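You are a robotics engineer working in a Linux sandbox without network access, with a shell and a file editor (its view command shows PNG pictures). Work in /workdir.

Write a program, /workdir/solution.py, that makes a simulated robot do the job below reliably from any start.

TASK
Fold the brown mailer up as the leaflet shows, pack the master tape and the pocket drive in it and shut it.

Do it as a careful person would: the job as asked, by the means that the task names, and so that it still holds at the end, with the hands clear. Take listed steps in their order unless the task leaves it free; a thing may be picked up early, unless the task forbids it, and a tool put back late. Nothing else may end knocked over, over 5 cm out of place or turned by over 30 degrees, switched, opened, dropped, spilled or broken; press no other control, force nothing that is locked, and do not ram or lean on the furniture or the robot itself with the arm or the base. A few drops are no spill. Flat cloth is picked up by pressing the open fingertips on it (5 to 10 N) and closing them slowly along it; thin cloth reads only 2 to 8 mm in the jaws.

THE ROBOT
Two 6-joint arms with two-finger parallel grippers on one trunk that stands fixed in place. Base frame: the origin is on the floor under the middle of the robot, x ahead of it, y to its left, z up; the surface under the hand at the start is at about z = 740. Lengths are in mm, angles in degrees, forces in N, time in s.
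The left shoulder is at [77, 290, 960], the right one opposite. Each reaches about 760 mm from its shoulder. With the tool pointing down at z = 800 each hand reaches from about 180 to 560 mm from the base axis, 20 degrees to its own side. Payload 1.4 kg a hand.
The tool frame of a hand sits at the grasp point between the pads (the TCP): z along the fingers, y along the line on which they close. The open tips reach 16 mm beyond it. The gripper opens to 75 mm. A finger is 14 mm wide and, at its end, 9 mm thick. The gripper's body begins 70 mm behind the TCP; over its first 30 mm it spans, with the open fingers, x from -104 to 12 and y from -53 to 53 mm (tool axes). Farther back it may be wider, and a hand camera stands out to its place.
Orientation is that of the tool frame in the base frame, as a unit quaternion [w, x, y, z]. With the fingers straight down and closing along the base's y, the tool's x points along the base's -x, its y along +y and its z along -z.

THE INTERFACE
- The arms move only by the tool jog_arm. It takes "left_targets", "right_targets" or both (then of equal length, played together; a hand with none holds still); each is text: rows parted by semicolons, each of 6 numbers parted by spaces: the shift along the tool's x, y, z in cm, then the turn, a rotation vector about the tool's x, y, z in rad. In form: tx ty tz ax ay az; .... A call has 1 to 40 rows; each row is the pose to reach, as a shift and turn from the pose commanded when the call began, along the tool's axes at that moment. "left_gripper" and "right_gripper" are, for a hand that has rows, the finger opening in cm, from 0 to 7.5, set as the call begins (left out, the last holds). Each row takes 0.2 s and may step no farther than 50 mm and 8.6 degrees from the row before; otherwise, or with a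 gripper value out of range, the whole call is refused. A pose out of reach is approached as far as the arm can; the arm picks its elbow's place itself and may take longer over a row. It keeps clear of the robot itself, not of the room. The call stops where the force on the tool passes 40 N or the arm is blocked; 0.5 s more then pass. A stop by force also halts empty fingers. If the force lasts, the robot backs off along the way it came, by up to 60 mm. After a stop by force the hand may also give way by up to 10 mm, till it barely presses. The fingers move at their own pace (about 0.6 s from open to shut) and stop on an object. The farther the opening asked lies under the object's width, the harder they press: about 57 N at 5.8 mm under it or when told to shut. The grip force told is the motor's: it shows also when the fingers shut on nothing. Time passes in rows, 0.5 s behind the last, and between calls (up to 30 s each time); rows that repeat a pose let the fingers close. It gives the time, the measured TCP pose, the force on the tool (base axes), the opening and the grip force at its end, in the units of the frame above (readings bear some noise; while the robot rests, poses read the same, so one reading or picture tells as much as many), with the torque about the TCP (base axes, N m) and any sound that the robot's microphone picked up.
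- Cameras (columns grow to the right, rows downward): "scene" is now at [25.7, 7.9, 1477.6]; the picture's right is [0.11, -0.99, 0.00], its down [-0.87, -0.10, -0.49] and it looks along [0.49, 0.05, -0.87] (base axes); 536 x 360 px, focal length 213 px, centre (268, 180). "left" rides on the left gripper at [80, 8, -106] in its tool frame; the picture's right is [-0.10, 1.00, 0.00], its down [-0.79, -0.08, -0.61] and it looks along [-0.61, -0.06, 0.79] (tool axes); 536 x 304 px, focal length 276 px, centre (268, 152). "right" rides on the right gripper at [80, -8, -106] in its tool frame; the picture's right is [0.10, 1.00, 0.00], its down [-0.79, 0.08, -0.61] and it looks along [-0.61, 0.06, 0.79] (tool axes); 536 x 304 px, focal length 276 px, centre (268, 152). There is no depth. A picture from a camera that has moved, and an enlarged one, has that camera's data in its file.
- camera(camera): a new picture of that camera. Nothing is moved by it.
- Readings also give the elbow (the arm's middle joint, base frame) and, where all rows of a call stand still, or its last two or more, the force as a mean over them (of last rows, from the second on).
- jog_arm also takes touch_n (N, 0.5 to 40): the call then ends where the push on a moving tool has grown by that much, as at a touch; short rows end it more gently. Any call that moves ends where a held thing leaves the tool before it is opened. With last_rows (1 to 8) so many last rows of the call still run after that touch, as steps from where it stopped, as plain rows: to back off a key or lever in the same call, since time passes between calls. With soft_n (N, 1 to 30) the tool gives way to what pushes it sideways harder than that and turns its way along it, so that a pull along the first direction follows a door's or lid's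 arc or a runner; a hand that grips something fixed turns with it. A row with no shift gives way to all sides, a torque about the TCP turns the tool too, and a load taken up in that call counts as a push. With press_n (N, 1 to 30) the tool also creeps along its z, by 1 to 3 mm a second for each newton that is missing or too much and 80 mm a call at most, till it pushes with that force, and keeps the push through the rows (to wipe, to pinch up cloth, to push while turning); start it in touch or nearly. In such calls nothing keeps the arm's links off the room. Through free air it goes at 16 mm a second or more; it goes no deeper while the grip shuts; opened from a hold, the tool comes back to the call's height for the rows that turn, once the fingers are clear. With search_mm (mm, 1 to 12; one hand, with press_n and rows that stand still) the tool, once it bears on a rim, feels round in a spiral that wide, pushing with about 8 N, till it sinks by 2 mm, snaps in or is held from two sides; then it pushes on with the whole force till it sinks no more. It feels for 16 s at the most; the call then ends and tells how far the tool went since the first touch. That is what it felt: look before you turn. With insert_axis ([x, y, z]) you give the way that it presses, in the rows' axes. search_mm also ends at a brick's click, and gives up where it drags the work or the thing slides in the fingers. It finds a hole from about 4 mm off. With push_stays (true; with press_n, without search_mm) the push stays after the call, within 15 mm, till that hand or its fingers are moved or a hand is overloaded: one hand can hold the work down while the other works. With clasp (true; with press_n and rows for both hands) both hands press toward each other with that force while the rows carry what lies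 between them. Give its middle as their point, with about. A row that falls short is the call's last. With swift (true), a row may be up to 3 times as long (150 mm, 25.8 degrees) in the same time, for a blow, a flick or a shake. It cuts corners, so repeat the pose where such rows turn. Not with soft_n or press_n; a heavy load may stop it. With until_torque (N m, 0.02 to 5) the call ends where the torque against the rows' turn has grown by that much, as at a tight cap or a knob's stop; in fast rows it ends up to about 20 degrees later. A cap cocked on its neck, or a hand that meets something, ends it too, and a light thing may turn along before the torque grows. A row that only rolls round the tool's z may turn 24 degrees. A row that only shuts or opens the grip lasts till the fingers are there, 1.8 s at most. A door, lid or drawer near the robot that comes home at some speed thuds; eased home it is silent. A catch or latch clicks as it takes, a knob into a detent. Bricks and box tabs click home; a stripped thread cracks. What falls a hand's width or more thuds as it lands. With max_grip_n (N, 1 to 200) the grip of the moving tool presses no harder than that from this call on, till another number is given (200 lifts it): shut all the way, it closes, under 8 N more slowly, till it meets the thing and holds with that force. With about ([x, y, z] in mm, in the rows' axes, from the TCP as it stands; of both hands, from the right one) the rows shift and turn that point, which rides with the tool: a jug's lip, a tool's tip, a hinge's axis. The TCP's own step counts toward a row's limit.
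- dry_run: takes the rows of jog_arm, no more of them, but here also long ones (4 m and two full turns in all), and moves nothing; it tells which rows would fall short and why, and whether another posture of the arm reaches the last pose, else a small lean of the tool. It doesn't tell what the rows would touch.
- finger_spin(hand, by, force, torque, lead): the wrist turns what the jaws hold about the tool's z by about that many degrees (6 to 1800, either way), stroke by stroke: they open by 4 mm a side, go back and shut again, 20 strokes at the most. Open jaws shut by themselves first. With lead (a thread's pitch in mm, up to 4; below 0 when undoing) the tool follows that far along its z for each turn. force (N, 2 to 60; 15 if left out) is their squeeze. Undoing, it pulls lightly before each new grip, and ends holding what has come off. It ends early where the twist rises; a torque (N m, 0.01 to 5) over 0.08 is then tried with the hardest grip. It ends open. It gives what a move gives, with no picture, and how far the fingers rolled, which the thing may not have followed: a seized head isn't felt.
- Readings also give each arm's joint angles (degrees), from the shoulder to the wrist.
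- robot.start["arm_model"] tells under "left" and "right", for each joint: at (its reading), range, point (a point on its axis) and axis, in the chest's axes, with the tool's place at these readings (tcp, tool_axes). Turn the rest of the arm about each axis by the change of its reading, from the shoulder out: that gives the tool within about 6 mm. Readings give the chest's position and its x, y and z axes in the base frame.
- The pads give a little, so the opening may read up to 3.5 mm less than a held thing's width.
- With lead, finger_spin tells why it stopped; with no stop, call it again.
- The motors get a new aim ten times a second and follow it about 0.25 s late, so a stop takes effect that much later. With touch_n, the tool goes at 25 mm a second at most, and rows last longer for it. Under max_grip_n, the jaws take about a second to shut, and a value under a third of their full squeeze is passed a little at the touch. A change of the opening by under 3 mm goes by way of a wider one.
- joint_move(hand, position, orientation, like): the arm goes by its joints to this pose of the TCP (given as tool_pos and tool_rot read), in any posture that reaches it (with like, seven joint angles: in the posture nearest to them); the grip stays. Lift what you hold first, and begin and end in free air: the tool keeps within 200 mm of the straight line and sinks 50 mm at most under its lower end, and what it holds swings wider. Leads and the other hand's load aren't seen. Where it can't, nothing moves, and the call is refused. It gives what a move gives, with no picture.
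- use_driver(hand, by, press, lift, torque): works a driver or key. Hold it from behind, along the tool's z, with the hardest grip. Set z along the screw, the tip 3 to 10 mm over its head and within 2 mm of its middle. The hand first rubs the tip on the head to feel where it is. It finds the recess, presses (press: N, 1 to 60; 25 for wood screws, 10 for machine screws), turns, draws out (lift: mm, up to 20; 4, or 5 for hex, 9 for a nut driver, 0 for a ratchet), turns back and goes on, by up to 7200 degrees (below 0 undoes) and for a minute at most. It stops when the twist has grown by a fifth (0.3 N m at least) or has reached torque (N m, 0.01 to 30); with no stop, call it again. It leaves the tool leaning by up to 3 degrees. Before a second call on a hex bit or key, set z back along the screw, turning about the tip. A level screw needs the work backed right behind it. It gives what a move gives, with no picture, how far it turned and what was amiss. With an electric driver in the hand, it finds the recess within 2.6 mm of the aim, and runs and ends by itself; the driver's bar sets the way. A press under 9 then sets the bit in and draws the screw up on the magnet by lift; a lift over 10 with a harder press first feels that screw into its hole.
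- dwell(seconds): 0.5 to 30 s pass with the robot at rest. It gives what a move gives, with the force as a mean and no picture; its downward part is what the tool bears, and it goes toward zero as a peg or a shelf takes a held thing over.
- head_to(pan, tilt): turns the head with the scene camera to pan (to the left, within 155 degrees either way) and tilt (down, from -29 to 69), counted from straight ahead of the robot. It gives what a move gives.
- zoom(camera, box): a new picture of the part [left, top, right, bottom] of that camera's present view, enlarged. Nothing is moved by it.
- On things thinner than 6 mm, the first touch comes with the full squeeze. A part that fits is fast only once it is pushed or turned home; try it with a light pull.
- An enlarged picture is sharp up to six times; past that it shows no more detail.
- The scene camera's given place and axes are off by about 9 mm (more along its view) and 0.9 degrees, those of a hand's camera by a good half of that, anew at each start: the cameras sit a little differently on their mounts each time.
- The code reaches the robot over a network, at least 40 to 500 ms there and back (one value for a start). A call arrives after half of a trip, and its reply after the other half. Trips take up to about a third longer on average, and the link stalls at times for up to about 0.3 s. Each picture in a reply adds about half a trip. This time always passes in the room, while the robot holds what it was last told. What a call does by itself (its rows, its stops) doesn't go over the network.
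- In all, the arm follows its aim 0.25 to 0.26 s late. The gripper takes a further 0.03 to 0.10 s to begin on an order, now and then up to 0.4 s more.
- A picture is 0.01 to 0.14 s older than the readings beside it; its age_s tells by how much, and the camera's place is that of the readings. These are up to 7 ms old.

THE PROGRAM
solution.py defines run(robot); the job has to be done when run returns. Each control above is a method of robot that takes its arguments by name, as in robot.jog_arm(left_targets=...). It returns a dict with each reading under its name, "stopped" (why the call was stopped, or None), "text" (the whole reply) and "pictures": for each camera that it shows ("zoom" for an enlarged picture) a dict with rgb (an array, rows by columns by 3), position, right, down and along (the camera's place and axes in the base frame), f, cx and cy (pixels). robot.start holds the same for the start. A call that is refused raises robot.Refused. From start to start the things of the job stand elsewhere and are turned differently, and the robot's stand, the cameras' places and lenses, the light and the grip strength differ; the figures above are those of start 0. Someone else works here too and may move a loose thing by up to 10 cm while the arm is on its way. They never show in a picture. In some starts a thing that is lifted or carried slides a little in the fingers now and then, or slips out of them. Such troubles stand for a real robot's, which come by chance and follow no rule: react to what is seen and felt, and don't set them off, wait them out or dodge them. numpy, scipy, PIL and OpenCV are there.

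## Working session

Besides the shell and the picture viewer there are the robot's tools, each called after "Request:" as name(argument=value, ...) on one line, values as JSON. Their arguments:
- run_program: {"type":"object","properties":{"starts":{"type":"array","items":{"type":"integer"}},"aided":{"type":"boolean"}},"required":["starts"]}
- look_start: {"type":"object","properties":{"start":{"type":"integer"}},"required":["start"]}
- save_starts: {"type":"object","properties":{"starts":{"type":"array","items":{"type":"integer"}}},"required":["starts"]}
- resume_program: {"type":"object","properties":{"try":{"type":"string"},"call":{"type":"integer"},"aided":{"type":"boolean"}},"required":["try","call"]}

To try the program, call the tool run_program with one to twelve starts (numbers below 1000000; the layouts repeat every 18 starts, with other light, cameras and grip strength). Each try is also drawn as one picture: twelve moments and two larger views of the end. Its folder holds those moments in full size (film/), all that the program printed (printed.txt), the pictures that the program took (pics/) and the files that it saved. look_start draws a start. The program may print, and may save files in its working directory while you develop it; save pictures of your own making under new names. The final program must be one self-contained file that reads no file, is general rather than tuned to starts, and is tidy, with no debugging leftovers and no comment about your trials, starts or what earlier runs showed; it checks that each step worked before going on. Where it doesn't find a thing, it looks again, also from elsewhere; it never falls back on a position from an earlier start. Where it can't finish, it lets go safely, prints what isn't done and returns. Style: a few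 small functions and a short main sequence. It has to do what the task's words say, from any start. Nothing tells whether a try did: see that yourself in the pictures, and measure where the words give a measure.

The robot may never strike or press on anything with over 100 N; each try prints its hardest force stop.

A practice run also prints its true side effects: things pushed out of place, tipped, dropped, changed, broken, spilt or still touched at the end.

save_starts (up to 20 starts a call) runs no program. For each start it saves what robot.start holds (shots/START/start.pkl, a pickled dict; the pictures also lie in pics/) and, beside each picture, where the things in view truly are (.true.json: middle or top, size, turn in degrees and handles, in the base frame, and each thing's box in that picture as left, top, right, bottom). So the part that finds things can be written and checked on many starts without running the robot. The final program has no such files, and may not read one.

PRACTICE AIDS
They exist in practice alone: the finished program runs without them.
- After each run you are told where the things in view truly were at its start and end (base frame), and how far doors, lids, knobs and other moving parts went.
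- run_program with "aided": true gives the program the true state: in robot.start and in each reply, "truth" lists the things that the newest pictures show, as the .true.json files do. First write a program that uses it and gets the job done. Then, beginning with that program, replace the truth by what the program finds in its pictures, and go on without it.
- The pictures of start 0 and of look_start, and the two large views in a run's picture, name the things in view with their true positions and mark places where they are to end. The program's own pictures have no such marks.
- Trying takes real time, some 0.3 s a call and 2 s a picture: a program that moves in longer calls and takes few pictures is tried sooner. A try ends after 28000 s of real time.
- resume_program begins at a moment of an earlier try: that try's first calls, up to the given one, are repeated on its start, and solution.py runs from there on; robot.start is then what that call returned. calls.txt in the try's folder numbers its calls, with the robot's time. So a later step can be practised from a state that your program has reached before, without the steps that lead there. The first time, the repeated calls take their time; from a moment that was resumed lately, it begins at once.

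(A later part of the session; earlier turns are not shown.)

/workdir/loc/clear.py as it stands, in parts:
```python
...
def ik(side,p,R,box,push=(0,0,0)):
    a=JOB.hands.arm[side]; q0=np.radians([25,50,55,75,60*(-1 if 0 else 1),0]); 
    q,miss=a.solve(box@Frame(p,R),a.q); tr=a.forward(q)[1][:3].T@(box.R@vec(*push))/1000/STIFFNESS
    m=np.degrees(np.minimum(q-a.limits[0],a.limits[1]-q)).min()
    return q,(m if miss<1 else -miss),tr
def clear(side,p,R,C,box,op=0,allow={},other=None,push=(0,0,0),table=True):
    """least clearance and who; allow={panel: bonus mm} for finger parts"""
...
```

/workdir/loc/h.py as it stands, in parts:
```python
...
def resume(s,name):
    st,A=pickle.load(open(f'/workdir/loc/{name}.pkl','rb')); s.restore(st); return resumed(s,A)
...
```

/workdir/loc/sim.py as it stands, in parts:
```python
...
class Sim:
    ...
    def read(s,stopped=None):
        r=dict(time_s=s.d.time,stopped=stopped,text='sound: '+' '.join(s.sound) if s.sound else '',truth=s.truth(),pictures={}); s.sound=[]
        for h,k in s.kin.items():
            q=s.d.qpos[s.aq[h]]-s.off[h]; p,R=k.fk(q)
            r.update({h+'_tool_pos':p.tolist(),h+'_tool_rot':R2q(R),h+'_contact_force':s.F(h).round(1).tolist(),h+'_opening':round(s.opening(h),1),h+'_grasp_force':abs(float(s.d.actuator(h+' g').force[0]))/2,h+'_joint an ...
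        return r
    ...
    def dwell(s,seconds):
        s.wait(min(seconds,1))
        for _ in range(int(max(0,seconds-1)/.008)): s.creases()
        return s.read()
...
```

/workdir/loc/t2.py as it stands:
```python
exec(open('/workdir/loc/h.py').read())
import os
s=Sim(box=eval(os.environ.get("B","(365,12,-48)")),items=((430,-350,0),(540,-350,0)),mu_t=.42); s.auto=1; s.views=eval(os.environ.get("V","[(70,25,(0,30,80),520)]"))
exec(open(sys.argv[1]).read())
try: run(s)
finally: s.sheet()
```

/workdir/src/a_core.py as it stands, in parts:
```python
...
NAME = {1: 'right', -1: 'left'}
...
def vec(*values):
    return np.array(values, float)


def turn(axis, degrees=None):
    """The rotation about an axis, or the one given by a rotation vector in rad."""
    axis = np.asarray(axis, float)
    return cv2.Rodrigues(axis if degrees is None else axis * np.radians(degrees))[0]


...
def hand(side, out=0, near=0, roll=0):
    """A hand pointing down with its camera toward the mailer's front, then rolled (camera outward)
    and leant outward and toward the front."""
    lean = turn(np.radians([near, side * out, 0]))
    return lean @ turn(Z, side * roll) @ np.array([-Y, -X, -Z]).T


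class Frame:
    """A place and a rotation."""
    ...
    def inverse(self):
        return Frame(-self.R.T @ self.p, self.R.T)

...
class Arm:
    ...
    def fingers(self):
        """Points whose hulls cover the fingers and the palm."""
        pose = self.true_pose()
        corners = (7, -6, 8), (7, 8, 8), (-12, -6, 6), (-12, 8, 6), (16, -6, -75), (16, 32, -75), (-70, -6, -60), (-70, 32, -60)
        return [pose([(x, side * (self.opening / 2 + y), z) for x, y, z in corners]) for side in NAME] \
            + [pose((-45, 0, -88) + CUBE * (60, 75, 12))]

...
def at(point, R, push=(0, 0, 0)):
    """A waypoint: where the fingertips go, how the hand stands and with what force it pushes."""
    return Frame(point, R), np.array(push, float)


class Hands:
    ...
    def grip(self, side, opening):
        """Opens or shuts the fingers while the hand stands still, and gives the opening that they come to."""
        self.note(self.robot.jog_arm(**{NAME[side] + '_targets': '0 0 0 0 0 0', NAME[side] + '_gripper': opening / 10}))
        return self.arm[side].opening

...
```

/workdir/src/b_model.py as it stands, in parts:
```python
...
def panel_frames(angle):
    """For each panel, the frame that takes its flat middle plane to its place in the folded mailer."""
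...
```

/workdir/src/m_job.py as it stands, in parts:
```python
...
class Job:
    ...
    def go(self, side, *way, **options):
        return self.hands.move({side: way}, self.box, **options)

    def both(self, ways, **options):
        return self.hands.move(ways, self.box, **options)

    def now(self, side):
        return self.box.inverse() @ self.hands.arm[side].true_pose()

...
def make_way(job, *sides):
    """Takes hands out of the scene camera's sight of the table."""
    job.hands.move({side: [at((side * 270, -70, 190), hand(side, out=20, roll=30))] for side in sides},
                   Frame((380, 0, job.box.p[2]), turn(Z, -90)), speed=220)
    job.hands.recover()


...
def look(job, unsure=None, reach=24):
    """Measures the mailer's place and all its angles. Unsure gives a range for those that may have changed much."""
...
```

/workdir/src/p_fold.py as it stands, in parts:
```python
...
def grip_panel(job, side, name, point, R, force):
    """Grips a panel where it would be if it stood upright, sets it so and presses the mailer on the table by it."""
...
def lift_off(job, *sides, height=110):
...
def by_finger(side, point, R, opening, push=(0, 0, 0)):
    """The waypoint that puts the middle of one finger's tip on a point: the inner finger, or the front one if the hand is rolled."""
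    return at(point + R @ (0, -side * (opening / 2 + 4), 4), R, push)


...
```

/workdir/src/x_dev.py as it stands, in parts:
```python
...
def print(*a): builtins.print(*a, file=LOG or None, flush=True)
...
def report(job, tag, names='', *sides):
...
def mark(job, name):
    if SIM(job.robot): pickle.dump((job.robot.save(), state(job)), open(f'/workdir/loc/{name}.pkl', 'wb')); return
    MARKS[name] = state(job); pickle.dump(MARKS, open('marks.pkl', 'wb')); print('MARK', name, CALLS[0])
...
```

View /workdir/start0/pics/000_scene.png

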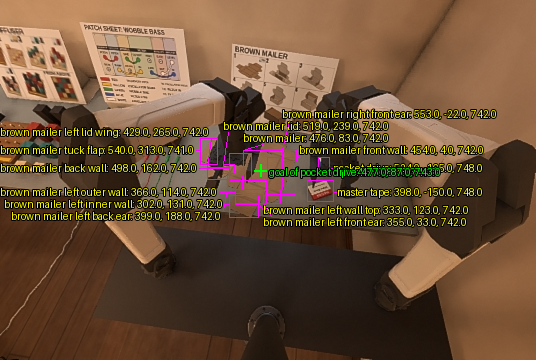

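```bash
cd /workdir && cat loc/h.py loc/c3.py && sed -n 1,200p loc/sim.py | cut -c1-220
```

```text
import sys,time,glob,pickle; sys.path.insert(0,'/workdir/loc')
import sim as SM
from sim import Sim
def _rd(s,stopped=None,_o=Sim.read):
    r=_o(s,stopped); r['chest position']=[0,0,960]; r['chest axes']=[[1,0,0],[0,1,0],[0,0,1]]; return r
Sim.read=_rd
MODEL=SM.MODEL; STATE=None
for f in ['a_core','b_model','c_see','m_job','x_dev']+[p[13:-3] for p in sorted(glob.glob('/workdir/src/[op]_*.py'))]: exec(compile(open(f'/workdir/src/{f}.py').read(),f,'exec'))
FLEX=0.
def look(job,unsure=None,reach=24):
    job.hands.note(job.robot.dwell(.3)); m=TRUTH['brown mailer']; job.box=Frame([*m['centre'][:2],740],turn(Z,m['yaw'])); job.angle={n:TRUTH[n]['now'] for n in job.angle}; job.fit=1; looked(job)
Job.hand_picture=lambda job,side: None
def resume(s,name):
    st,A=pickle.load(open(f'/workdir/loc/{name}.pkl','rb')); s.restore(st); return resumed(s,A)
def fresh(s):
    job=Job(s); look(job); return job
exec(open('/workdir/loc/clear.py').read())
for bx in ((385,25),(378,0)):
  BOX=Frame((*bx,740),turn(Z,-90)); print('box',bx)
  for bw in (62,70):
    T=panel_frames({'back wall':bw})['lid']@panel_frames({'back wall':91})['lid'].inverse()
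    for out in (55,62):
      for k in (0,.3):
        R=hand(-1,out,-2,90); now=T@Frame((-57,50,91),R); s=''; Q=R@turn(rotvec(R.T@now.R)*(k,1,1))
        for d in (95,50,0):
            q,m,tr=ik(-1,now(-d*Z),Q,BOX); s+=' %4.0f %s'%(m,np.degrees(q).round().astype(int))
        print(bw,out,k,s)
"""My own rough MuJoCo stand-in for the robot and the mailer (design aid only)."""
import numpy as np, mujoco, cv2, os, sys
from scipy.spatial import ConvexHull
_d=os.path.dirname(os.path.abspath(__file__))
exec(open(_d+'/../dev/kin.py').read()); exec(open(_d+'/../dev/model.py').read())
def S(v,k=1e-3): return ' '.join('%.6g'%(x*k) for x in np.ravel(v))
def mir(P,sx=1,sy=1): return [(x*sx,y*sy) for x,y in P]
def rect(x0,x1,y0,y1): return [(x0,y0),(x1,y0),(x1,y1),(x0,y1)]
EAR=[(80,55),(123,55),(127,59),(127,94),(102,109),(80,110.4)]
WING=[(72,115),(79,116),(90,120.5),(99,126.5),(107,134),(116,145),(124,157),(124,187.5),(72,205.5)]
TUCK=[(67.5,212.3),(67.5,251),(65.5,259),(60,265),(52,267)]
PAN={'floor':(None,(0,0),None,0,[rect(-74,74,-51.5,51.5)]+[mir(r,s) for s in(1,-1) for r in(rect(74,83.3,11,51.5),rect(74,83.3,-51.5,-11),rect(78.8,83.3,-11,11))]),
 'front wall':('floor',(0,-51.5),(-1,0,0),160,[rect(-80,80,-102,-51.5),[(-80,-102),(-6,-102),(-11,-112.3),(-80,-112.3)],[(80,-102),(6,-102),(11,-112.3),(80,-112.3)]]),
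 'back wall':('floor',(0,51.5),(1,0,0),160,[rect(-80,80,51.5,112.3)]),
 'lid':('back wall',(0,112.3),(1,0,0),144,[rect(-72,72,112.3,212.3)]),
 'tuck flap':('lid',(0,212.3),(1,0,0),135,[TUCK+mir(TUCK,-1)])}
for n,s in(('right',1),('left',-1)):
    ax=(0,-s,0)
    PAN[n+' front ear']=('front wall',(80*s,0),ax,55,[mir(EAR,s,-1)])
    PAN[n+' back ear']=('back wall',(80*s,0),ax,55,[mir(EAR,s)])
    PAN[n+' lid wing']=('lid',(72*s,0),ax,90,[mir(WING,s)])
    PAN[n+' outer wall']=('floor',(83.3*s,0),ax,103,[mir([(83.3,-51.5),(89,-53),(144.3,-53),(144.3,53),(89,53),(83.3,51.5)],s)])
    PAN[n+' wall top']=(n+' outer wall',(144.3*s,0),ax,98,[mir(rect(144.3,151.1,-49,49),s)])
    PAN[n+' inner wall']=(n+' wall top',(151.1*s,0),ax,98,[mir([(151.1,-49),(209.5,-45.5),(209.5,45.5),(151.1,49)],s)])
def boxv(x0,x1,y0,y1,z0,z1): return np.array([(x,y,z) for x in(x0,x1) for y in(y0,y1) for z in(z0,z1)],float)
def cylv(a,b,r,n=10):
    a=np.array(a,float);b=np.array(b,float);d=(b-a)/np.linalg.norm(b-a);u=np.cross(d,[.3,.5,.8]);u/=np.linalg.norm(u);v=np.cross(d,u)
    return np.array([e+r*(np.cos(t)*u+np.sin(t)*v) for e in(a,b) for t in np.arange(n)*2*np.pi/n])
def finger(s,tt=8.):
    lay=lambda z,x0,x1,t,y0=0,c=0:[(x0,s*y0,z),(x1,s*y0,z),(x0+c,s*t,z),(x1-c*.3,s*t,z)]
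    return [np.array(lay(16,-7,7,tt)+lay(-4,-24,7,9.5,0,4)),np.array(lay(-4,-24,6.5,9.5,.3,4)+lay(-42,-66,8,18,2,6)+lay(-62,-70,9,22,3,6)),np.array(lay(-42,-66,-40,18,2)+lay(-54,-100,-40,18,3)+lay(-70,-100,9,22,3))]
def handv(side):
    return [np.r_[boxv(-104,12,-22,22,-100,-70),boxv(-80,-8,-53,53,-100,-74)],cylv((-44,0,-100),(-44,0,-195),30),boxv(70,100,8*side-13,8*side+13,-130,-102),boxv(0,75,8*side-5,8*side+5,-125,-115)]
from guard import gdist,DIRS
class Refused(Exception): pass
class Sim:
    Refused=Refused
    def __init__(s,box=(340,0,-90),seed=0,err=0.,mu_t=.5,mu_c=.4,mu_f=1.,items=((330,-300,0),(440,-300,0)),tt=8.,tab=1.5,kscale=1.):
        s.rng=rng=np.random.default_rng(seed); s.kin={h:Kin(MODEL[h]) for h in('left','right')}; s.meshes={}; s.tabF=tab
        def G(name,V,cls,rgb,extra=''):
            s.meshes[name]=np.array(V,float); return f'<geom name="{name}" type="mesh" mesh="{name}" class="{cls}" rgba="{S(rgb,1)} 1" {extra}/>'
        def panel(n):
            par,piv,ax,L,polys=PAN[n]
            g=''.join(G(f'{n}#{i}',[(x,y,z) for x,y in P for z in(-1.5,1.5)],'card',(.85,.65,.4)) for i,P in enumerate(polys))
            j='<freejoint name="floor"/>' if par is None else f'<joint name="{n}" pos="{S([*piv,0])}" axis="{S(ax,1)}" range="-3.0 3.05" armature="2e-5" damping="{.006*L/160}" frictionloss="{.028*L/160}" solimpfriction="
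            pos=f'pos="{S([box[0],box[1],741.55])}" euler="0 0 {np.radians(box[2])}"' if par is None else ''
            return f'<body name="{n}" {pos}>{j}{g}'+''.join(panel(c) for c in PAN if PAN[c][0]==n)+'</body>'
        arms='';act='';eq=''
        for h,k in s.kin.items():
            side=1 if h=='left' else -1; T=lambda V:np.array(V)@k.R0.T+k.tcp; x=''
            for i,(m,c) in enumerate(zip((.3,1.4,1.,.47,.4,.5),(k.pt[1],(k.pt[1]+k.pt[2])/2,(k.pt[2]+k.pt[3])/2,k.pt[3],k.pt[5],T([-44,0,-90])))):
                x+=f'<body name="{h}{i}" gravcomp="1"><inertial pos="{S(c)}" mass="{m}" diaginertia="{S([m*.002]*3,1)}"/><joint name="{h}{i}" pos="{S(k.pt[i])}" axis="{S(k.ax[i],1)}" ref="{k.at[i]}" range="{S(k.rng[i]+[-
                act+=f'<position name="{h}{i}" joint="{h}{i}" kp="{KP[i]}"/>'
                if i==2: x+=G(f'{h} forearm',cylv(k.pt[2],k.pt[3],32),h,(.9,.9,.9))
                if i==3: x+=G(f'{h} j4',cylv(k.pt[3]-k.ax[3]*55,k.pt[3]+k.ax[3]*55,28),h,(.3,.3,.3))+G(f'{h} j5',cylv(k.pt[4],k.pt[4]-k.ax[4]*55*np.sign(k.ax[4]@(k.pt[5]-k.pt[4])),30),h,(.3,.3,.3))
            x+=''.join(G(f'{h} '+nm,T(V),h,(.35,.35,.4)) for nm,V in zip(('body','motor','camera','stalk'),handv(side)))
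            for f in(1,-1):
                x+=f'<body name="{h} f{f}" gravcomp="1"><inertial pos="{S(k.tcp)}" mass=".05" diaginertia="1e-4 1e-4 1e-4"/><joint name="{h} f{f}" type="slide" axis="{S(k.R0[:,1]*f,1)}" range="0 .0375" armature="1" dampi
            act+=f'<position name="{h} g" joint="{h} f1" kp="40000" forcerange="-114 114"/>'; eq+=f'<joint joint1="{h} f1" joint2="{h} f-1" solref=".004 1" solimp=".99 .999 .001"/>'
            arms+=x+'</body>'*6
        its=''.join(f'<body name="{n}" pos="{S([p[0],p[1],740.1+d[2]/2])}" euler="0 0 {np.radians(p[2])}"><freejoint name="{n}"/>'+G(n,boxv(*np.ravel([(-a/2,a/2) for a in d])),'item',c,f'mass="{m}"')+'</body>' for (n,d,c
        card=panel('floor')
        xml=f'''<mujoco><compiler angle="radian"/><option timestep=".002" integrator="implicitfast" cone="elliptic" impratio="10" noslip_iterations="0"><flag multiccd="enable"/></option>
<default><geom solref=".004 1" solimp=".99 .999 .0005"/><default class="card"><geom density="170" friction="{mu_c}" contype="1" conaffinity="15"/></default><default class="item"><geom friction=".4" contype="1" conaffinit
<default class="left"><geom contype="2" conaffinity="13" friction=".6"/></default><default class="right"><geom contype="4" conaffinity="11" friction=".6"/></default></default>
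<asset>{"".join(f'<mesh name="{n}" vertex="{S(V)}"/>' for n,V in s.meshes.items())}</asset>
<worldbody><geom name="table" type="plane" size="2 2 .1" pos="0 0 .74" friction="{mu_t}" contype="8" conaffinity="7"/>{card}{its}{arms}</worldbody><equality>{eq}</equality><actuator>{act}</actuator></mujoco>'''
        s.m=m=mujoco.MjModel.from_xml_string(xml); s.d=d=mujoco.MjData(m)
        s.H=[n for n in PAN if n!='floor']; s.hj=np.array([m.joint(n).id for n in s.H]); s.hq=m.jnt_qposadr[s.hj]; s.hv=m.jnt_dofadr[s.hj]
        s.L=np.array([PAN[n][3] for n in s.H])/160.*kscale; s.mx=np.zeros(len(s.H)); s.rest=np.zeros(len(s.H)); s.latched={'left':False,'right':False}
        s.aq={h:np.array([m.joint(f'{h}{i}').qposadr[0] for i in range(6)]) for h in s.kin}; s.ac={h:np.array([m.actuator(f'{h}{i}').id for i in range(6)]) for h in s.kin}
        s.off={h:np.radians(rng.normal(size=6)*[.3,.3,.3,1.5,1.5,1.5])*err for h in s.kin}
        s.aim={};s.cmd={};s.grip={h:75. for h in s.kin};s.g=dict(s.grip);s.gmax={h:57. for h in s.kin}
        for h,k in s.kin.items():
            s.cmd[h]=(np.array([300,200 if h=='left' else -200,960.]),np.diag([-1,1,-1.])); q,_=k.ik(*s.cmd[h],np.radians([30,10,90,75,90,30])); s.aim[h]=q
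            d.qpos[s.aq[h]]=q+s.off[h]; d.ctrl[s.ac[h]]=q+s.off[h]
            for f in(1,-1): d.joint(f'{h} f{f}').qpos=.0375
        s.faces={}; s.film=[]; s.filmdt=None; s.nextfilm=0; s.sound=[]; s.hits={}; s.views=None; s.maxF=0
        s.wait(.1); s.start=s.read(); s.start['arm_model']=MODEL
    def creases(s):
        a=s.d.qpos[s.hq]; s.mx=np.maximum(s.mx,np.abs(a))
        s.cr=getattr(s,'cr',0*a); s.cr+=(.05*s.mx-s.cr)*.002*(np.abs(a)>s.mx-.14)*(s.mx>.5)
        w=np.radians(np.minimum(np.maximum(np.degrees(s.mx),16),16.8+.32*np.degrees(s.mx)))-s.cr
        Mp=np.interp(np.degrees(s.mx),[0,30,90,140],[.25,.25,.21,.235])-.056; k=np.minimum(1.5,Mp/np.maximum(np.minimum(s.mx,w),1e-3)); w=w+.028/k
        s.rest=np.clip(s.rest,a-w,a+w)
        s.m.jnt_stiffness[s.hj]=k*s.L; s.m.qpos_spring[s.hq]=s.rest
    def tabs(s):
        d=s.d; fl=d.body('floor'); R=fl.xmat.reshape(3,3); d.qfrc_applied[:]=0
        for n,sg in(('left',-1),('right',1)):
            b=d.body(n+' inner wall'); P=b.xpos+b.xmat.reshape(3,3)@[.2115*sg,0,0]; p=R.T@(P-fl.xpos)*1000; x=p[0]*sg; F=0
            Fz=0
            if p[2]<2 and 74.8<x<85 and not s.latched[n]: s.latched[n]=True; s.sound.append('click')
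            if s.latched[n]:
                for k in(' outer wall',' wall top',' inner wall'): i=s.H.index(n+k); s.m.jnt_stiffness[s.hj[i]]=4; s.m.qpos_spring[s.hq[i]]=np.pi/2
    def wait(s,t):
        m,d=s.m,s.d
        for _ in range(int(round(t/.008))):
            for h in s.kin:
                d.ctrl[s.ac[h]]+=(s.aim[h]+s.off[h]-d.ctrl[s.ac[h]])*.008/.13
                s.g[h]+=np.clip(s.grip[h]-s.g[h],-1,1); a=m.actuator(h+' g'); d.ctrl[a.id]=(s.g[h] if s.g[h]>.1 else -6)/2000; a.forcerange=[-2*s.gmax[h],2*s.gmax[h]]
            s.creases(); s.tabs(); mujoco.mj_step(m,d,4)
            if s.filmdt and d.time>=s.nextfilm: s.nextfilm=d.time+s.filmdt; s.snap()
        s.note_hits()
    def contacts(s,minF=.15,skip=True):
        out={}; f=np.zeros(6)
        for i in range(s.d.ncon):
            c=s.d.contact[i]; a,b=sorted(s.m.geom(g).name for g in c.geom); mujoco.mj_contactForce(s.m,s.d,i,f)
            if skip and 'table' in(a,b) and not any(w in a+b for w in('finger','camera','body')): continue
            sh=lambda n:n if 'finger' in n else n.split('#')[0]
            out[sh(a),sh(b)]=out.get((sh(a),sh(b)),0)+f[0]
        return {k:round(v,1) for k,v in out.items() if v>minF}
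    def note_hits(s):
        for (a,b),v in s.contacts(.3).items():
            if any(w in a+'|'+b for w in('camera','stalk','body','motor',' j4',' j5','forearm')) or ('finger' in a and 'finger' in b): s.hits[a,b]=max(s.hits.get((a,b),0),v)
    def watch(s):
        W={}
        for name,V in s.meshes.items():
            b=s.d.body(int(s.m.geom(name).bodyid[0])); k=name.split('#')[0]
            k=''.join(w[0] for w in k.split()) if k in PAN and k!='floor' else name.replace('left ','L.').replace('right ','R.') if name[:5] in('left ','right') and k not in PAN else k
            W.setdefault(k,[]).append(V@b.xmat.reshape(3,3).T+b.xpos*1000)
        W['plate']=[boxv(22,178,-400,400,847,853)]
        for h,side in(('left','L'),('right','R')): W[side+'.j4']=[np.concatenate(W[side+'.j4']).mean(0)+(np.concatenate(W[side+'.j4'])-np.concatenate(W[side+'.j4']).mean(0))*1.15]
        P={k:np.float32(np.concatenate(v))@DIRS.T for k,v in W.items()}; hs=[k for k in P if k[1:2]=='.']; cs=[k for k in P if k not in hs]
        D=(np.array([P[k].min(0) for k in hs])[:,None]-np.array([P[k].max(0) for k in cs])[None]).max(2); near=s.__dict__.setdefault('near',{})
        for i,h in enumerate(hs):
            fin='finger' in h; key=h[:2]+('f' if fin else h[2:])
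            for j,c in enumerate(cs):
                if D[i,j]<(25 if c=='plate' else 3 if fin else 14) and not(fin and c=='floor'): near[key,c]=min(near.get((key,c),99),D[i,j])
            z=np.concatenate(W[h])[:,2].min()-740
            if not fin and z<14: near[key,'table']=min(near.get((key,'table'),99),z)
    def opening(s,h): return float(s.d.joint(h+' f1').qpos[0]+s.d.joint(h+' f-1').qpos[0])*1000
    def true_tool(s,h): return s.kin[h].fk(s.d.qpos[s.aq[h]])
    def box(s): b=s.d.body('floor'); return b.xpos*1000,b.xmat.reshape(3,3).copy()
    def angles(s): return dict(zip(s.H,np.degrees(s.d.qpos[s.hq])))
    def truth(s):
        T=[]
        for n,b in(('brown mailer','floor'),('master tape',)*2,('pocket drive',)*2):
            b=s.d.body(b);R=b.xmat.reshape(3,3); T.append(dict(name=n,centre=(b.xpos*1000).round(1).tolist(),yaw=round(float(np.degrees(np.arctan2(R[1,0],R[0,0]))),1),tilt=round(float(np.degrees(np.arccos(min(1,R[2,2])))
        return T+[dict(name='brown mailer '+n,now=round(float(a),1)) for n,a in s.angles().items()]
    def F(s,h):
        k=s.kin[h]; q=s.d.qpos[s.aq[h]]; w=np.array([1,1,1,6,6,6.])
        return -np.linalg.lstsq(jac(k,q,np.zeros(3)).T*w[:,None],KP*(s.d.ctrl[s.ac[h]]-q)*w,rcond=None)[0]
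    def read(s,stopped=None):
        r=dict(time_s=s.d.time,stopped=stopped,text='sound: '+' '.join(s.sound) if s.sound else '',truth=s.truth(),pictures={}); s.sound=[]
        for h,k in s.kin.items():
            q=s.d.qpos[s.aq[h]]-s.off[h]; p,R=k.fk(q)
            r.update({h+'_tool_pos':p.tolist(),h+'_tool_rot':R2q(R),h+'_contact_force':s.F(h).round(1).tolist(),h+'_opening':round(s.opening(h),1),h+'_grasp_force':abs(float(s.d.actuator(h+' g').force[0]))/2,h+'_joint an
        return r
    def jog_arm(s,**a):
        s.wait(.12); rows={}
        for h in s.kin:
            if h+'_targets' in a:
                v=np.array([[float(x) for x in r.split()] for r in a[h+'_targets'].split(';')]); p0,R0=s.cmd[h]
                rows[h]=[(p0+R0@r[:3]*10,R0@rv(r[3:])) for r in v]; assert len(v)<=40
                for (p,R),(p2,R2) in zip([s.cmd[h]]+rows[h],rows[h]):
                    if np.linalg.norm(p2-p)>50.01 or np.linalg.norm(log(R.T@R2))>.1502: raise Refused('step')
                if h+'_gripper' in a: s.grip[h]=a[h+'_gripper']*10
                if 'max_grip_n' in a: s.gmax[h]=min(57,a['max_grip_n'])
        for i in range(max(map(len,rows.values()))):
            p0=dict(s.cmd)
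            for t in(.5,1):
                for h,v in rows.items():
                    (pa,Ra),(pb,Rb)=p0[h],v[i]; s.cmd[h]=(pa+(pb-pa)*t,Ra@rv(log(Ra.T@Rb)*t)); s.aim[h],_=s.kin[h].ik(*s.cmd[h],s.aim[h])
                s.wait(.1)
                if t==1:
                    s.watch()
                    g=gdist(s.kin,s.aim['left'],s.aim['right']); s.guard=min(getattr(s,'guard',(99,'')),g)
                for h in rows:
                    f=np.linalg.norm(s.F(h)); s.maxF=max(s.maxF,f)
                    if f>45:
                        for g in rows: s.aim[g]=s.d.qpos[s.aq[g]]-s.off[g]; s.cmd[g]=s.kin[g].fk(s.aim[g])
                        s.wait(.5); return s.read('force')
        s.wait(1.1 if '0 0 0 0 0 0' in map(str,a.values()) else .5); return s.read()
    def dwell(s,seconds):
        s.wait(min(seconds,1))
        for _ in range(int(max(0,seconds-1)/.008)): s.creases()
        return s.read()
    def joint_move(s,hand,position,orientation,like=None):
        from scipy.spatial.transform import Rotation
        h=hand; w,x,y,z=orientation; s.cmd[h]=(np.array(position,float),Rotation.from_quat([x,y,z,w]).as_matrix()); q0=s.aim[h]; q,_=s.kin[h].ik(*s.cmd[h],q0)
        for t in np.linspace(0,1,10): s.aim[h]=q0+(q-q0)*t; s.wait(.1)
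        s.wait(.4); return s.read()
    def camera(s,camera): r=s.read(); r['pictures'][camera]=None; return r
    def zoom(s,camera,box): r=s.read(); r['pictures']['zoom']=None; return r
    def save(s):
        import copy
        return copy.deepcopy((s.d.qpos,s.d.qvel,s.d.ctrl,s.d.time,s.mx,s.rest,s.aim,s.cmd,s.grip,s.g,s.gmax,s.latched,s.cr))
    def restore(s,st):
        import copy
        qp,qv,ct,s.d.time,s.mx,s.rest,s.aim,s.cmd,s.grip,s.g,s.gmax,s.latched,*cr=copy.deepcopy(st); s.cr=cr[0] if cr else 0*s.mx; s.d.qpos[:]=qp;s.d.qvel[:]=qv;s.d.ctrl[:]=ct; s.wait(.02); s.start=s.read(); s.start['arm
    def preset(s,**mx):
        """name=(max angle reached[, present angle]); names by initials"""
        for i,n in enumerate(s.H):
            v=mx.get(''.join(w[0] for w in n.split()))
            if v is None: continue
            v=np.ravel(v); s.mx[i]=np.radians(v[0]); s.cr[i]=.05*s.mx[i]; u=max(0,.73*v[0]-16.8); s.rest[i]=np.radians(max(0,u-.16*(v[0]-u))); s.d.qpos[s.hq[i]]=np.radians(v[1] if len(v)>1 else u)
        s.wait(.2); s.start=s.read(); s.start['arm_model']=MODEL
    def render(s,az,el,at=(0,0,50),span=380,W=400,Hh=300):
        """az 0: seen from the box's front"""
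        o,B=s.box(); yaw=np.arctan2(B[1,0],B[0,0]); B=rot((0,0,1),yaw); a,e=np.radians([az,el])
```

```bash
cd /workdir && cat loc/clear.py | head -40 && cat > loc/c4.py <<'E'
exec(open('/workdir/loc/clear.py').read())
BOX=Frame((378,25,740),turn(Z,-90))
for side in (1,-1):
 for out in (0,30,45,60,85):
  for roll in (90,-90):
    s=''
    for t,l in ((0,0),(40,0),(80,-4),(112,-8),(125,-8)):
        F=panel_frames({'back wall':88,'lid':l,'tuck flap':t})['tuck flap']@panel_frames({'back wall':90})['tuck flap'].inverse()
        P=F@Frame((side*(15+out*.45),50,185),hand(side,out,0,roll))
        q,m,tr=ik(side,P.p,P.R,BOX); s+=' %3.0f %s'%(m,np.degrees(q[3:]).round().astype(int))
    print(side,out,roll,s)
E
python3 loc/c4.py
```

```text
"""Clearance of a hand pose to the mailer's panels, the table, the plate and the other arm."""
exec(open('/workdir/loc/h.py').read())
from sim import finger,handv,PAN,cylv,Kin
from guard import DIRS,gdist
_s=Sim(); JOB=Job(_s); KIN=_s.kin
def sup(V): return (np.float32(V)@DIRS.T)
def cards(angle,skip=()):
    F=panel_frames(angle); out={}
    for n in PAN:
        P=np.concatenate(PAN[n][4]); out[ini(n) if n!='floor' else 'floor']=sup(F[n]([(x,y,z) for x,y in P for z in(-1.5,1.5)])).max(0)
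    return out
def hand_parts(side,p,R,op=0):
    T=Frame(p,R)@Frame(-TIP*Z); parts={}
    for f in(1,-1):
        for i,V in enumerate(finger(f)): parts['f%d%s'%(i,'+-'[f<0])]=T(V+[0,f*op/2,0])
    for nm,V in zip(('body','motor','camera','stalk'),handv(-side)): parts[nm]=T(V)
    return parts
def ik(side,p,R,box,push=(0,0,0)):
    a=JOB.hands.arm[side]; q0=np.radians([25,50,55,75,60*(-1 if 0 else 1),0]); 
    q,miss=a.solve(box@Frame(p,R),a.q); tr=a.forward(q)[1][:3].T@(box.R@vec(*push))/1000/STIFFNESS
    m=np.degrees(np.minimum(q-a.limits[0],a.limits[1]-q)).min()
    return q,(m if miss<1 else -miss),tr
def clear(side,p,R,C,box,op=0,allow={},other=None,push=(0,0,0),table=True):
    """least clearance and who; allow={panel: bonus mm} for finger parts"""
    parts=hand_parts(side,p,R,op); q,m,tr=ik(side,p,R,box,push); res=[(m*2,'ik')]
    J=box.inverse()(JOB.hands.arm[side].links(q)[1]); ax=JOB.hands.arm[side].links(q)[2]@box.R
    parts['j4']=cylv(J[3]-ax[3]*70,J[3]+ax[3]*70,30); parts['j5']=cylv(J[4],J[4]-ax[4]*55*np.sign(ax[4]@(J[5]-J[4])),32); parts['fore']=cylv(J[2],J[3],36)
    plate=sup(box.inverse()(SHOULDER_PLATE)).max(0); names=list(C); M=np.array([C[n] for n in names])
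    for k,V in parts.items():
        lo=sup(V).min(0); D=(lo[None]-M).max(1)
        for n,d in zip(names,D): res.append((d+(allow.get(n,0) if k[0]=='f' and k!='fore' else 0)+(allow.get(n+'0',0) if k[:2]=='f0' else 0),k+'/'+n))
        if k[0]!='f' or k[1]!='0': res.append((V[:,2].min(),k+'/table'))
        if k[0]!='f' or k=='fore': res.append(((lo-plate).max(),k+'/plate'))
    if other is not None:
        g=gdist(KIN,*((other,q+tr) if side>0 else (q+tr,other))); res.append((g[0]-15,'guard '+g[1]))
    res.sort(); return res
def best(side,p,C,box,outs,nears,rolls,n=3,**k):
    L=[(clear(side,p,hand(side,o,ne,r),C,box,**k)[:2],(o,ne,r)) for o in outs for ne in nears for r in rolls]
    L.sort(key=lambda x:-x[0][0][0]); return '; '.join('%s %.0f %s'%(s,c[0][0],c[0][1]) for c,s in L[:n])
def show(res,n=3): return ', '.join('%.0f %s'%r for r in res[:n])
1 0 90  -52 [ 88  89 -47]  48 [ 39 120 -42]  29 [-29 148 -62] -113 [ -88  150 -111] -255 [ -88  146 -118]
1 0 -90  -26 [ 88  89 118] -45 [ 28 117 118]   6 [-45 142 112] -272 [-88 143  74] -546 [-88 137  53]
1 30 90   26 [ 62  64 -53]  55 [  4  91 -57]  24 [-63 111 -76] -222 [ -88  111 -100] -495 [ -88  106 -109]
1 30 -90    0 [ 52  62 117]   3 [ -5  81 114]  17 [-71  95  99] -283 [-88  95  83] -447 [-88  91  76]
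1 45 90   43 [ 45  50 -54]  45 [-10  72 -61]  15 [-73  87 -79] -286 [-88  87 -98] -497 [ -88   83 -104]
1 45 -90    1 [ 37  47 116]   7 [-18  62 111]  13 [-75  70  97] -182 [-88  70  85] -341 [-88  68  79]
1 60 90   33 [ 26  36 -52]  39 [-24  51 -62]   8 [-79  61 -80] -243 [-88  61 -97] -407 [ -88   58 -105]
1 60 -90   -6 [ 19  33 118]   7 [-30  43 110]  13 [-75  48  97] -90 [-88  48  85] -162 [-88  47  80]
1 85 90   12 [-40  15 -17]  17 [-61  20 -49]   2 [-85  22 -77] -461 [-88   2 118] -444 [-88   2 118]
1 85 -90  -152 [-56  13 118] -39 [-65  16 118]  13 [-75  17 102]   5 [-83  17  81]   0 [-87  17  72]
-1 0 90  -93 [ 88  89 -51]  55 [ 33 119 -46]  32 [-38 145 -66] -158 [ -88  146 -108] -412 [ -88  143 -118]
-1 0 -90   -7 [ 82  89 118] -25 [ 24 114 118]  10 [-53 137 108] -360 [-88 138  77] -710 [-88  71  58]
-1 30 90   26 [ 61  63 -59]  48 [  3  86 -61]  19 [-68 105 -78] -340 [-88 105 -99] -721 [ -88   80 -118]
-1 30 -90    8 [ 55  61 110]   9 [ -4  75 109]  13 [-75  86  97] -331 [-88  86  85] -509 [-88  87  79]
-1 45 90   39 [ 49  48 -62]  40 [ -8  66 -66]  11 [-77  79 -81] -350 [-88  78 -97] -579 [   0    2 -118]
-1 45 -90   11 [ 43  46 107]  13 [-14  55 104]  11 [-76  61  95] -216 [-88  61  86] -373 [-88  59  82]
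-1 60 90   30 [ 36  33 -63]  36 [-19  44 -68]   6 [-81  52 -82] -308 [-88  51 -96] -463 [ -88   49 -100]
-1 60 -90   12 [ 31  31 106]  15 [-23  36 102]  13 [-74  39  94] -106 [-88  39  87] -187 [-88  39  84]
-1 85 90    6 [-18   8 -35]   9 [-51  12 -58]   4 [-84  13 -80] -419 [-88   2 118] -389 [-88   2 118]
-1 85 -90  -73 [-28   7 118]   0 [-53   9 117]   8 [-72  10  98]   0 [-87  10  84] -24 [-88  10  77]
```

```bash
cd /workdir && cat > src/p_lid.py <<'E'


TUCKED = 112  # bent so far, the tuck flap passes the front wall and keeps most of its spring


def behind_tuck(job, angle, opening, gap=0, push=(0, 0, 0)):
    """The waypoint that lays the right hand's front finger on the outside of the tuck flap."""
    frame = panel_frames({**job.angle, 'tuck flap': angle})['tuck flap']
    R = turn(X, np.interp(angle, [40, TUCKED], [0, -30])) @ hand(1, 55, 0, 90)
    return by_finger(1, frame((18, 246, -gap - np.interp(angle, [0, 60], [6.5, 10]))), R, opening, frame.R @ push)


def fold_tuck(job):
    """Clamps the lid high up and pushes the tuck flap over."""
    opening = 54
    grip_panel(job, -1, 'lid', (-52, 50, 124), hand(-1, 68, 1, 90), 14)
    report(job, 'clamp', 'bw l tf llw', -1)
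    look(job, {'back wall': (70, 100)})
    start, holder = job.angle['tuck flap'], job.now(-1)
    first = behind_tuck(job, start, opening, 18)[0]
    job.go(1, at(first(-85 * Z) - 70 * Y, first.R), at(first(-85 * Z), first.R), at(first.p, first.R), speed=200, grip=opening)
    for part in np.split(np.linspace(start, TUCKED + 10, 12), 3):
        way = [behind_tuck(job, a, opening, push=np.interp(a - start, [0, 15], [0, 6]) * Z) for a in part]
        job.both({1: way, -1: [at(holder.p, holder.R, -14 * Z - push * Y) for _, push in way]}, speed=45)
        report(job, 'tuck %d' % part[-1], 'bw l tf', 1, -1)
    job.hands.dwell(5)
    last = behind_tuck(job, 60, opening, 15)[0]
    job.go(1, behind_tuck(job, 95, opening), at(last.p, last.R), at(last(-60 * Z), last.R))
    report(job, 'rest', 'bw l tf', 1, -1)


def fold_wing(job, side):
    """Pushes a wing round with the front finger and pinches it flat against the lid."""
    name, R, opening = NAME[side] + ' lid wing', hand(side, 74, 0, 90), 52
    names = 'bw l tf llw rlw'
    grip_panel(job, -side, 'front wall', (-side * 25, -51, 42), hand(-side, 50, -1, 90), 16)
    report(job, 'held', names, -side)
    look(job)

    def behind(angle, gap=5, force=0):
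        frame = panel_frames({**job.angle, name: angle})[name]
        return by_finger(side, frame((side * 106, 152, -1.5 - gap)), R, opening, force * frame.R @ Z)
    start = job.angle[name]
    first = behind(start, 22)[0]
    job.go(side, at(first(-45 * Z) - 60 * Y + 15 * Z, R), at(first(-45 * Z), R), at(first.p, R), speed=200, grip=opening)
    for part in np.split(np.linspace(start, 135, 12), 3):
        job.go(side, *[behind(a, force=np.interp(a - start, [0, 15], [0, 4])) for a in part], speed=45)
        report(job, 'wing %d' % part[-1], names, side, -side)
    job.hands.grip(side, 7)
    job.go(side, at(behind(168)[0].p - (opening - 10) / 2 * Y, R))
    report(job, 'pinch', names, side, -side)
    job.hands.dwell(5)
    job.go(side, behind(140), behind(110), behind(90), behind(80, 12), at(behind(80, 12)[0](-60 * Z), R), grip=opening)
    report(job, 'rest', names, side, -side)


def lid_frame(job, angle):
    return panel_frames({**job.angle, 'lid': angle})['lid']


def straddle(job):
    """Pushes the tuck flap down toward the lid's crease, and holds it so between the fingers."""
    opening, start = 54, job.angle['tuck flap']
    first = behind_tuck(job, start, opening, 18)[0]
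    job.go(1, at(first(-70 * Z), first.R), at(first.p, first.R), speed=200, grip=opening)
    for part in np.split(np.linspace(start, TUCKED, 6), 3):
        job.go(1, *[behind_tuck(job, a, opening, push=np.interp(a - start, [0, 15], [0, 6]) * vec(0, -np.interp(a, [70, 105], [.6, 0]), 1)) for a in part], speed=45)
        report(job, 'push %d' % part[-1], 'bw l tf', 1)
    job.hands.grip(1, 36)
    report(job, 'straddle', 'bw l tf', 1)


def shut_lid(job):
    straddle(job)
    grasp = lid_frame(job, job.angle['lid']).inverse() @ job.now(1)

    def on_lid(angle):
        """The force that shuts the lid and neither tips nor slides the mailer."""
        return lid_frame(job, angle).R @ vec(0, -min(7, 2.6 / np.tan(np.radians(max(angle, 1)))), 2.6)
    job.go(1, at(job.now(1).p, job.now(1).R, -7 * Z))
    report(job, 'free', 'bw l tf llw rlw', 1)
    for a, b in ((8, 24), (32, 48), (52, 58), (62, 70)):
        job.go(1, *[(lid_frame(job, a) @ grasp, on_lid(a)) for a in np.linspace(a, b, 3)], speed=50)
        report(job, 'lid %d' % b, 'fw bw l tf llw rlw', 1)
    opening = 48
    spot = grasp((0, -22, -4))

    def press(angle, slant, force):
        R = turn(X, slant) @ hand(1, 50, 0, 90)
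        return at(lid_frame(job, angle)(spot) + R @ (0, opening / 2 + 4, 4), R, force * lid_frame(job, angle).R @ Z)
    job.go(1, press(72, 15, 2.6), press(76, 0, 3), speed=40, grip=opening)
    report(job, 'let go', 'fw bw l tf llw rlw', 1)
    job.go(1, press(84, -5, 5), press(92, -10, 9), speed=40)
    report(job, 'home', 'fw bw l tf llw rlw', 1)
    job.hands.dwell(10)
    job.go(1, press(90, -10, 0), at(press(90, -10, 0)[0].p + 70 * Z, press(90, -10, 0)[0].R), speed=40)
    report(job, 'shut', 'fw bw l tf llw rlw', 1)
E
cat > loc/a3.py <<'E'
def run(s):
    job=resume(s,'packed'); s.auto=1; look(job)
    def clear(): lift_off(job,1,-1); make_way(job,1,-1); report(job,'away','bw l tf llw rlw'); look(job)
    fold_tuck(job); clear(); mark(job,'tuck')
    for side in NAME: fold_wing(job,side); clear()
    mark(job,'wings')
    shut_lid(job)
E
time V="[(15,30,(0,20,100),480)]" python3 loc/t2.py loc/a3.py 2>&1 | cut -c1-330
```

```text
look      #76 fit 1.00 box [382.4  18.5 740. ] -89.5 err [0. 0.] 0.0 tilt 0 fw=84(84) bw=84(84) rfe=90(90) rbe=90(90) row=90(90) rwt=90(90) riw=90(90) lfe=90(90) lbe=90(90) low=90(90) lwt=90(90) liw=90(90)
clamp     #81 t=128 box [387  18 742] -89/0 bw=89 l=2 tf=-0 llw=0 L [-54.2  55.  128. ] F [ -0.3  -0.3 -13.9] op 2.9 NEAR L.f|l L.f|llw L.f|tf
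look      #82 fit 1.00 box [387.1  18.3 740. ] -88.9 err [0. 0.] 0.0 tilt 0 fw=84(84) bw=89(89) rfe=90(90) rbe=90(90) row=90(90) rwt=90(90) riw=90(90) lfe=90(90) lbe=90(90) low=90(90) lwt=90(90) liw=90(90)
tuck 33   #84 t=134 box [386  20 742] -91/0 bw=88 l=5 tf=11 R [ 18.5  76.7 190.5] F [-0.2 -5.6 -3.1] op 53.6 L [-53.6  50.6 127.2] F [ -0.6   4.8 -13.7] op 3.0 NEAR L.f|l L.f|llw L.f|tf R.f|tf
tuck 77   #85 t=135 box [386  19 742] -90/0 bw=91 l=2 tf=6 R [ 18.5  78.5 178. ] F [-1.3 -4.9 -7.4] op 53.7 L [-53.6  47.6 127. ] F [ -0.2   1.4 -13.9] op 2.8 NEAR L.f|l L.f|llw L.f|tf R.f|tf
tuck 122  #86 t=137 box [384  19 742] -90/0 bw=91 l=1 tf=1 R [ 23.1  80.6 129.5] F [-0.8 -2.8 -4.1] op 53.9 L [-53.6  46.1 126.8] F [  0.1  -2.8 -13.9] op 2.9 NEAR L.f|l L.f|llw L.f|tf R.f|l R.f|tf
rest      #88 t=140 box [372  16 742] -90/0 bw=91 l=-2 tf=2 R [ 61.5  66.4 222.5] F [ 1.3 -0.2  1.7] op 54.0 L [-51.   37.4 126.5] F [ -0.3  -1.8 -13.9] op 2.9 NEAR L.f|l L.f|llw L.f|tf R.f|l R.f|tf
away      #95 t=151 box [371  16 742] -90/0 bw=84 l=1 tf=1 llw=0 rlw=0 NEAR L.f|l L.f|llw L.f|tf
look      #96 fit 1.00 box [370.8  16.4 740. ] -90.1 err [0. 0.] 0.0 tilt 0 fw=84(84) bw=84(84) rfe=90(90) rbe=90(90) row=90(90) rwt=90(90) riw=90(90) lfe=90(90) lbe=90(90) low=90(90) lwt=90(90) liw=90(90)
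held      #101 t=159 box [369  14 742] -91/0 bw=84 l=-0 tf=1 llw=0 rlw=0 L [-26.3 -52.7  42.6] F [  0.1  -0.1 -15.8] op 2.9 NEAR L.f|fw
look      #102 fit 1.00 box [368.9  14.1 740. ] -91.0 err [0. 0.] 0.0 tilt 0 fw=90(90) bw=84(84) rfe=90(90) rbe=90(90) row=90(90) rwt=90(90) riw=90(90) lfe=90(90) lbe=90(90) low=90(90) lwt=90(90) liw=90(90)
wing 36   #104 t=166 box [369  14 742] -91/1 bw=91 l=3 tf=1 llw=1 rlw=6 R [102.4  78.7 100.7] F [-4.  -2.6 -0.1] op 51.9 L [-28.  -51.5  42. ] F [ -0.1  -0.1 -15.5] op 2.9 NEAR L.f|fw R.f|rlw
wing 85   #105 t=167 box [368  14 742] -91/1 bw=91 l=6 tf=0 llw=1 rlw=9 R [ 81.3  76.8 109.1] F [-4.7 -2.4 -0.8] op 51.8 L [-28.3 -51.8  41.8] F [  0.1  -0.1 -15.6] op 2.9 NEAR L.f|fw R.f|rlw
wing 135  #106 t=169 box [368  15 742] -91/1 bw=91 l=5 tf=0 llw=1 rlw=10 R [ 53.9  85.8 115. ] F [-4.5  0.2 -2.1] op 51.9 L [-28.7 -51.7  41.6] F [  0.2  -0.1 -15.6] op 2.9 NEAR L.f|fw R.f|l R.f|rlw
pinch     #108 t=171 box [368  15 742] -91/0 bw=91 l=3 tf=0 llw=1 rlw=6 R [ 41.4  70.1 109.8] F [-3.7 -0.3 -2.1] op 6.9 L [-28.8 -51.6  41.4] F [  0.1  -0.1 -15.5] op 2.9 HITS right body|right lid wing 2 NEAR L.f|fw R.body|rlw:4 R.f|rlw
rest      #110 t=174 box [366  15 742] -91/0 bw=84 l=1 tf=0 llw=1 rlw=1 R [142.9  59.6 119.9] F [ 1.1 -0.4  0.9] op 52.0 L [-28.9 -54.2  40.9] F [  0.    0.  -15.5] op 2.9 HITS right body|right lid wing 2 NEAR L.f|fw R.body|rlw:1 R.f|l R.f|rlw
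away      #115 t=183 box [366  15 742] -91/0 bw=84 l=1 tf=0 llw=1 rlw=1 NEAR L.f|fw
look      #116 fit 1.00 box [365.5  15.1 740. ] -91.1 err [0. 0.] 0.0 tilt 0 fw=90(90) bw=84(84) rfe=90(90) rbe=90(90) row=90(90) rwt=90(90) riw=90(90) lfe=90(90) lbe=90(90) low=90(90) lwt=90(90) liw=90(90)
held      #121 t=191 box [366  17 742] -91/0 bw=84 l=-0 tf=0 llw=1 rlw=1 R [ 26.8 -51.2  42.4] F [  0.1  -0.2 -15.7] op 2.9 NEAR R.f|fw
look      #122 fit 1.00 box [365.5  16.8 740. ] -90.6 err [0. 0.] 0.0 tilt 0 fw=90(90) bw=84(84) rfe=90(90) rbe=90(90) row=90(90) rwt=90(90) riw=90(90) lfe=90(90) lbe=90(90) low=90(90) lwt=90(90) liw=90(90)
wing 37   #124 t=197 box [365  17 742] -90/1 bw=91 l=2 tf=0 llw=20 rlw=1 L [-100.1   72.3   99.9] F [ 3.5 -1.6 -0.1] op 51.9 R [ 28.2 -51.6  41.6] F [  0.5  -0.3 -15.2] op 2.9 NEAR L.f|llw R.f|fw
wing 86   #125 t=199 box [365  14 742] -91/0 bw=91 l=7 tf=0 llw=14 rlw=1 L [-82.7  76.8 108.1] F [ 5.3 -2.6 -0.8] op 51.8 R [ 30.2 -51.3  41.3] F [ -0.8  -0.1 -16.3] op 2.9 NEAR L.f|llw R.f|fw
wing 135  #126 t=200 box [365  14 742] -91/0 bw=91 l=5 tf=0 llw=12 rlw=1 L [-52.3  84.4 115.2] F [ 3.8  0.1 -1.9] op 51.9 R [ 30.9 -51.3  41.1] F [ -1.1  -0.1 -16.5] op 2.9 NEAR L.f|l L.f|llw R.f|fw
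pinch     #128 t=202 box [365  14 742] -91/0 bw=91 l=3 tf=0 llw=12 rlw=1 L [-40.5  65.7 106. ] F [ 2.7  0.  -1.5] op 7.0 R [ 30.9 -51.5  40.8] F [ -0.9  -0.1 -16.3] op 2.9 NEAR L.body|llw:6 L.f|l L.f|llw R.f|fw
rest      #130 t=206 box [362  16 742] -90/0 bw=86 l=1 tf=0 llw=8 rlw=1 L [-141.4   60.4  122.5] F [-1.5 -0.3  0.3] op 52.0 R [ 29.2 -54.2  40.4] F [  0.4  -0.  -15.2] op 2.9 NEAR L.body|llw:2 L.f|l L.f|llw R.f|fw
away      #135 t=214 box [363  16 742] -90/0 bw=84 l=-0 tf=0 llw=7 rlw=1 NEAR R.f|fw
look      #136 fit 1.00 box [362.8  15.9 740. ] -89.9 err [0. 0.] 0.0 tilt 0 fw=90(90) bw=84(84) rfe=90(90) rbe=90(90) row=90(90) rwt=90(90) riw=90(90) lfe=90(90) lbe=90(90) llw=7(7) low=90(90) lwt=90(90) liw=90(90)
push 22   #138 t=219 box [355  16 742] -94/0 bw=91 l=5 tf=1 R [ 23.6  67.3 164.3] F [-0.1 -1.2 -0.9] op 54.0 NEAR R.f|tf
push 67   #139 t=221 box [352  15 742] -95/0 bw=91 l=4 tf=1 R [ 28.2  67.9 146. ] F [ 0.6 -0.3 -0.3] op 54.0 NEAR R.f|l R.f|tf
push 112  #140 t=222 box [352  15 742] -95/0 bw=91 l=2 tf=1 R [ 24.7  70.1 117.1] F [ 0.3 -0.6  0.3] op 54.0 NEAR R.f|l R.f|tf
straddle  #141 t=224 box [352  15 742] -95/0 bw=88 l=1 tf=1 R [ 25.3  68.1 116.4] F [ 0.2 -0.2  0.3] op 36.0 NEAR R.f|l
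free      #142 t=225 box [352  15 742] -95/0 bw=88 l=1 tf=1 llw=7 rlw=1 R [37.6 67.4 90.4] F [-0.3 -0.1 -1.5] op 36.0 NEAR R.f|l
lid 24    #143 t=227 box [326  18 742] -106/0 fw=89 bw=91 l=3 tf=1 llw=7 rlw=1 R [44.4 28.7 86.1] F [-0.5  0.1 -0.8] op 36.0 HITS right body|tuck flap 1 NEAR R.body|rlw:13 R.body|tf:1 R.f|l
lid 48    #144 t=228 box [290  12 742] -126/1 fw=89 bw=91 l=9 tf=2 llw=7 rlw=1 R [36.4 14.5 88. ] F [-0.5  0.5 -1.5] op 35.9 HITS right body|tuck flap 1 NEAR R.body|l:9 R.body|rlw:8 R.body|tf:-2 R.f|l R.f|tf
lid 58    #145 t=230 box [278  10 743] -129/1 fw=88 bw=91 l=15 tf=2 llw=7 rlw=1 R [34.3 10.3 85.5] F [-1.4  1.2 -2.5] op 35.9 NEAR R.body|l:4 R.body|tf:-2 R.f|l R.f|tf
lid 70    #146 t=231 box [273  11 742] -130/0 fw=88 bw=91 l=28 tf=1 llw=7 rlw=1 R [30.1  8.4 83. ] F [-0.3  0.5 -1.7] op 35.9 NEAR R.body|l:-1 R.body|tf:-0 R.f|l R.f|tf
let go    #147 t=234 box [258  23 742] -137/0 fw=88 bw=88 l=4 tf=0 llw=7 rlw=1 R [ 34.2 -23.2  86.6] F [ 0.4 -0.5  0.6] op 48.0 NEAR R.body|l:4 R.body|tf:11 R.f|l R.f|tf
home      #148 t=235 box [258  23 742] -137/0 fw=88 bw=87 l=4 tf=0 llw=7 rlw=1 R [ 50.5 -39.4  59.7] F [ 0.3 -0.4  0.5] op 48.0 NEAR R.body|tf:13 R.f|l R.f|tf
shut      #150 t=238 box [258  23 742] -137/0 fw=88 bw=86 l=4 tf=0 llw=7 rlw=1 R [ 25.3 -18.4 159.8] F [ 1.8 -0.3  2.4] op 48.0 NEAR R.body|tf:11 R.f|l R.f|tf
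real	1m55.053s
user	1m49.369s
sys	0m0.275s
```

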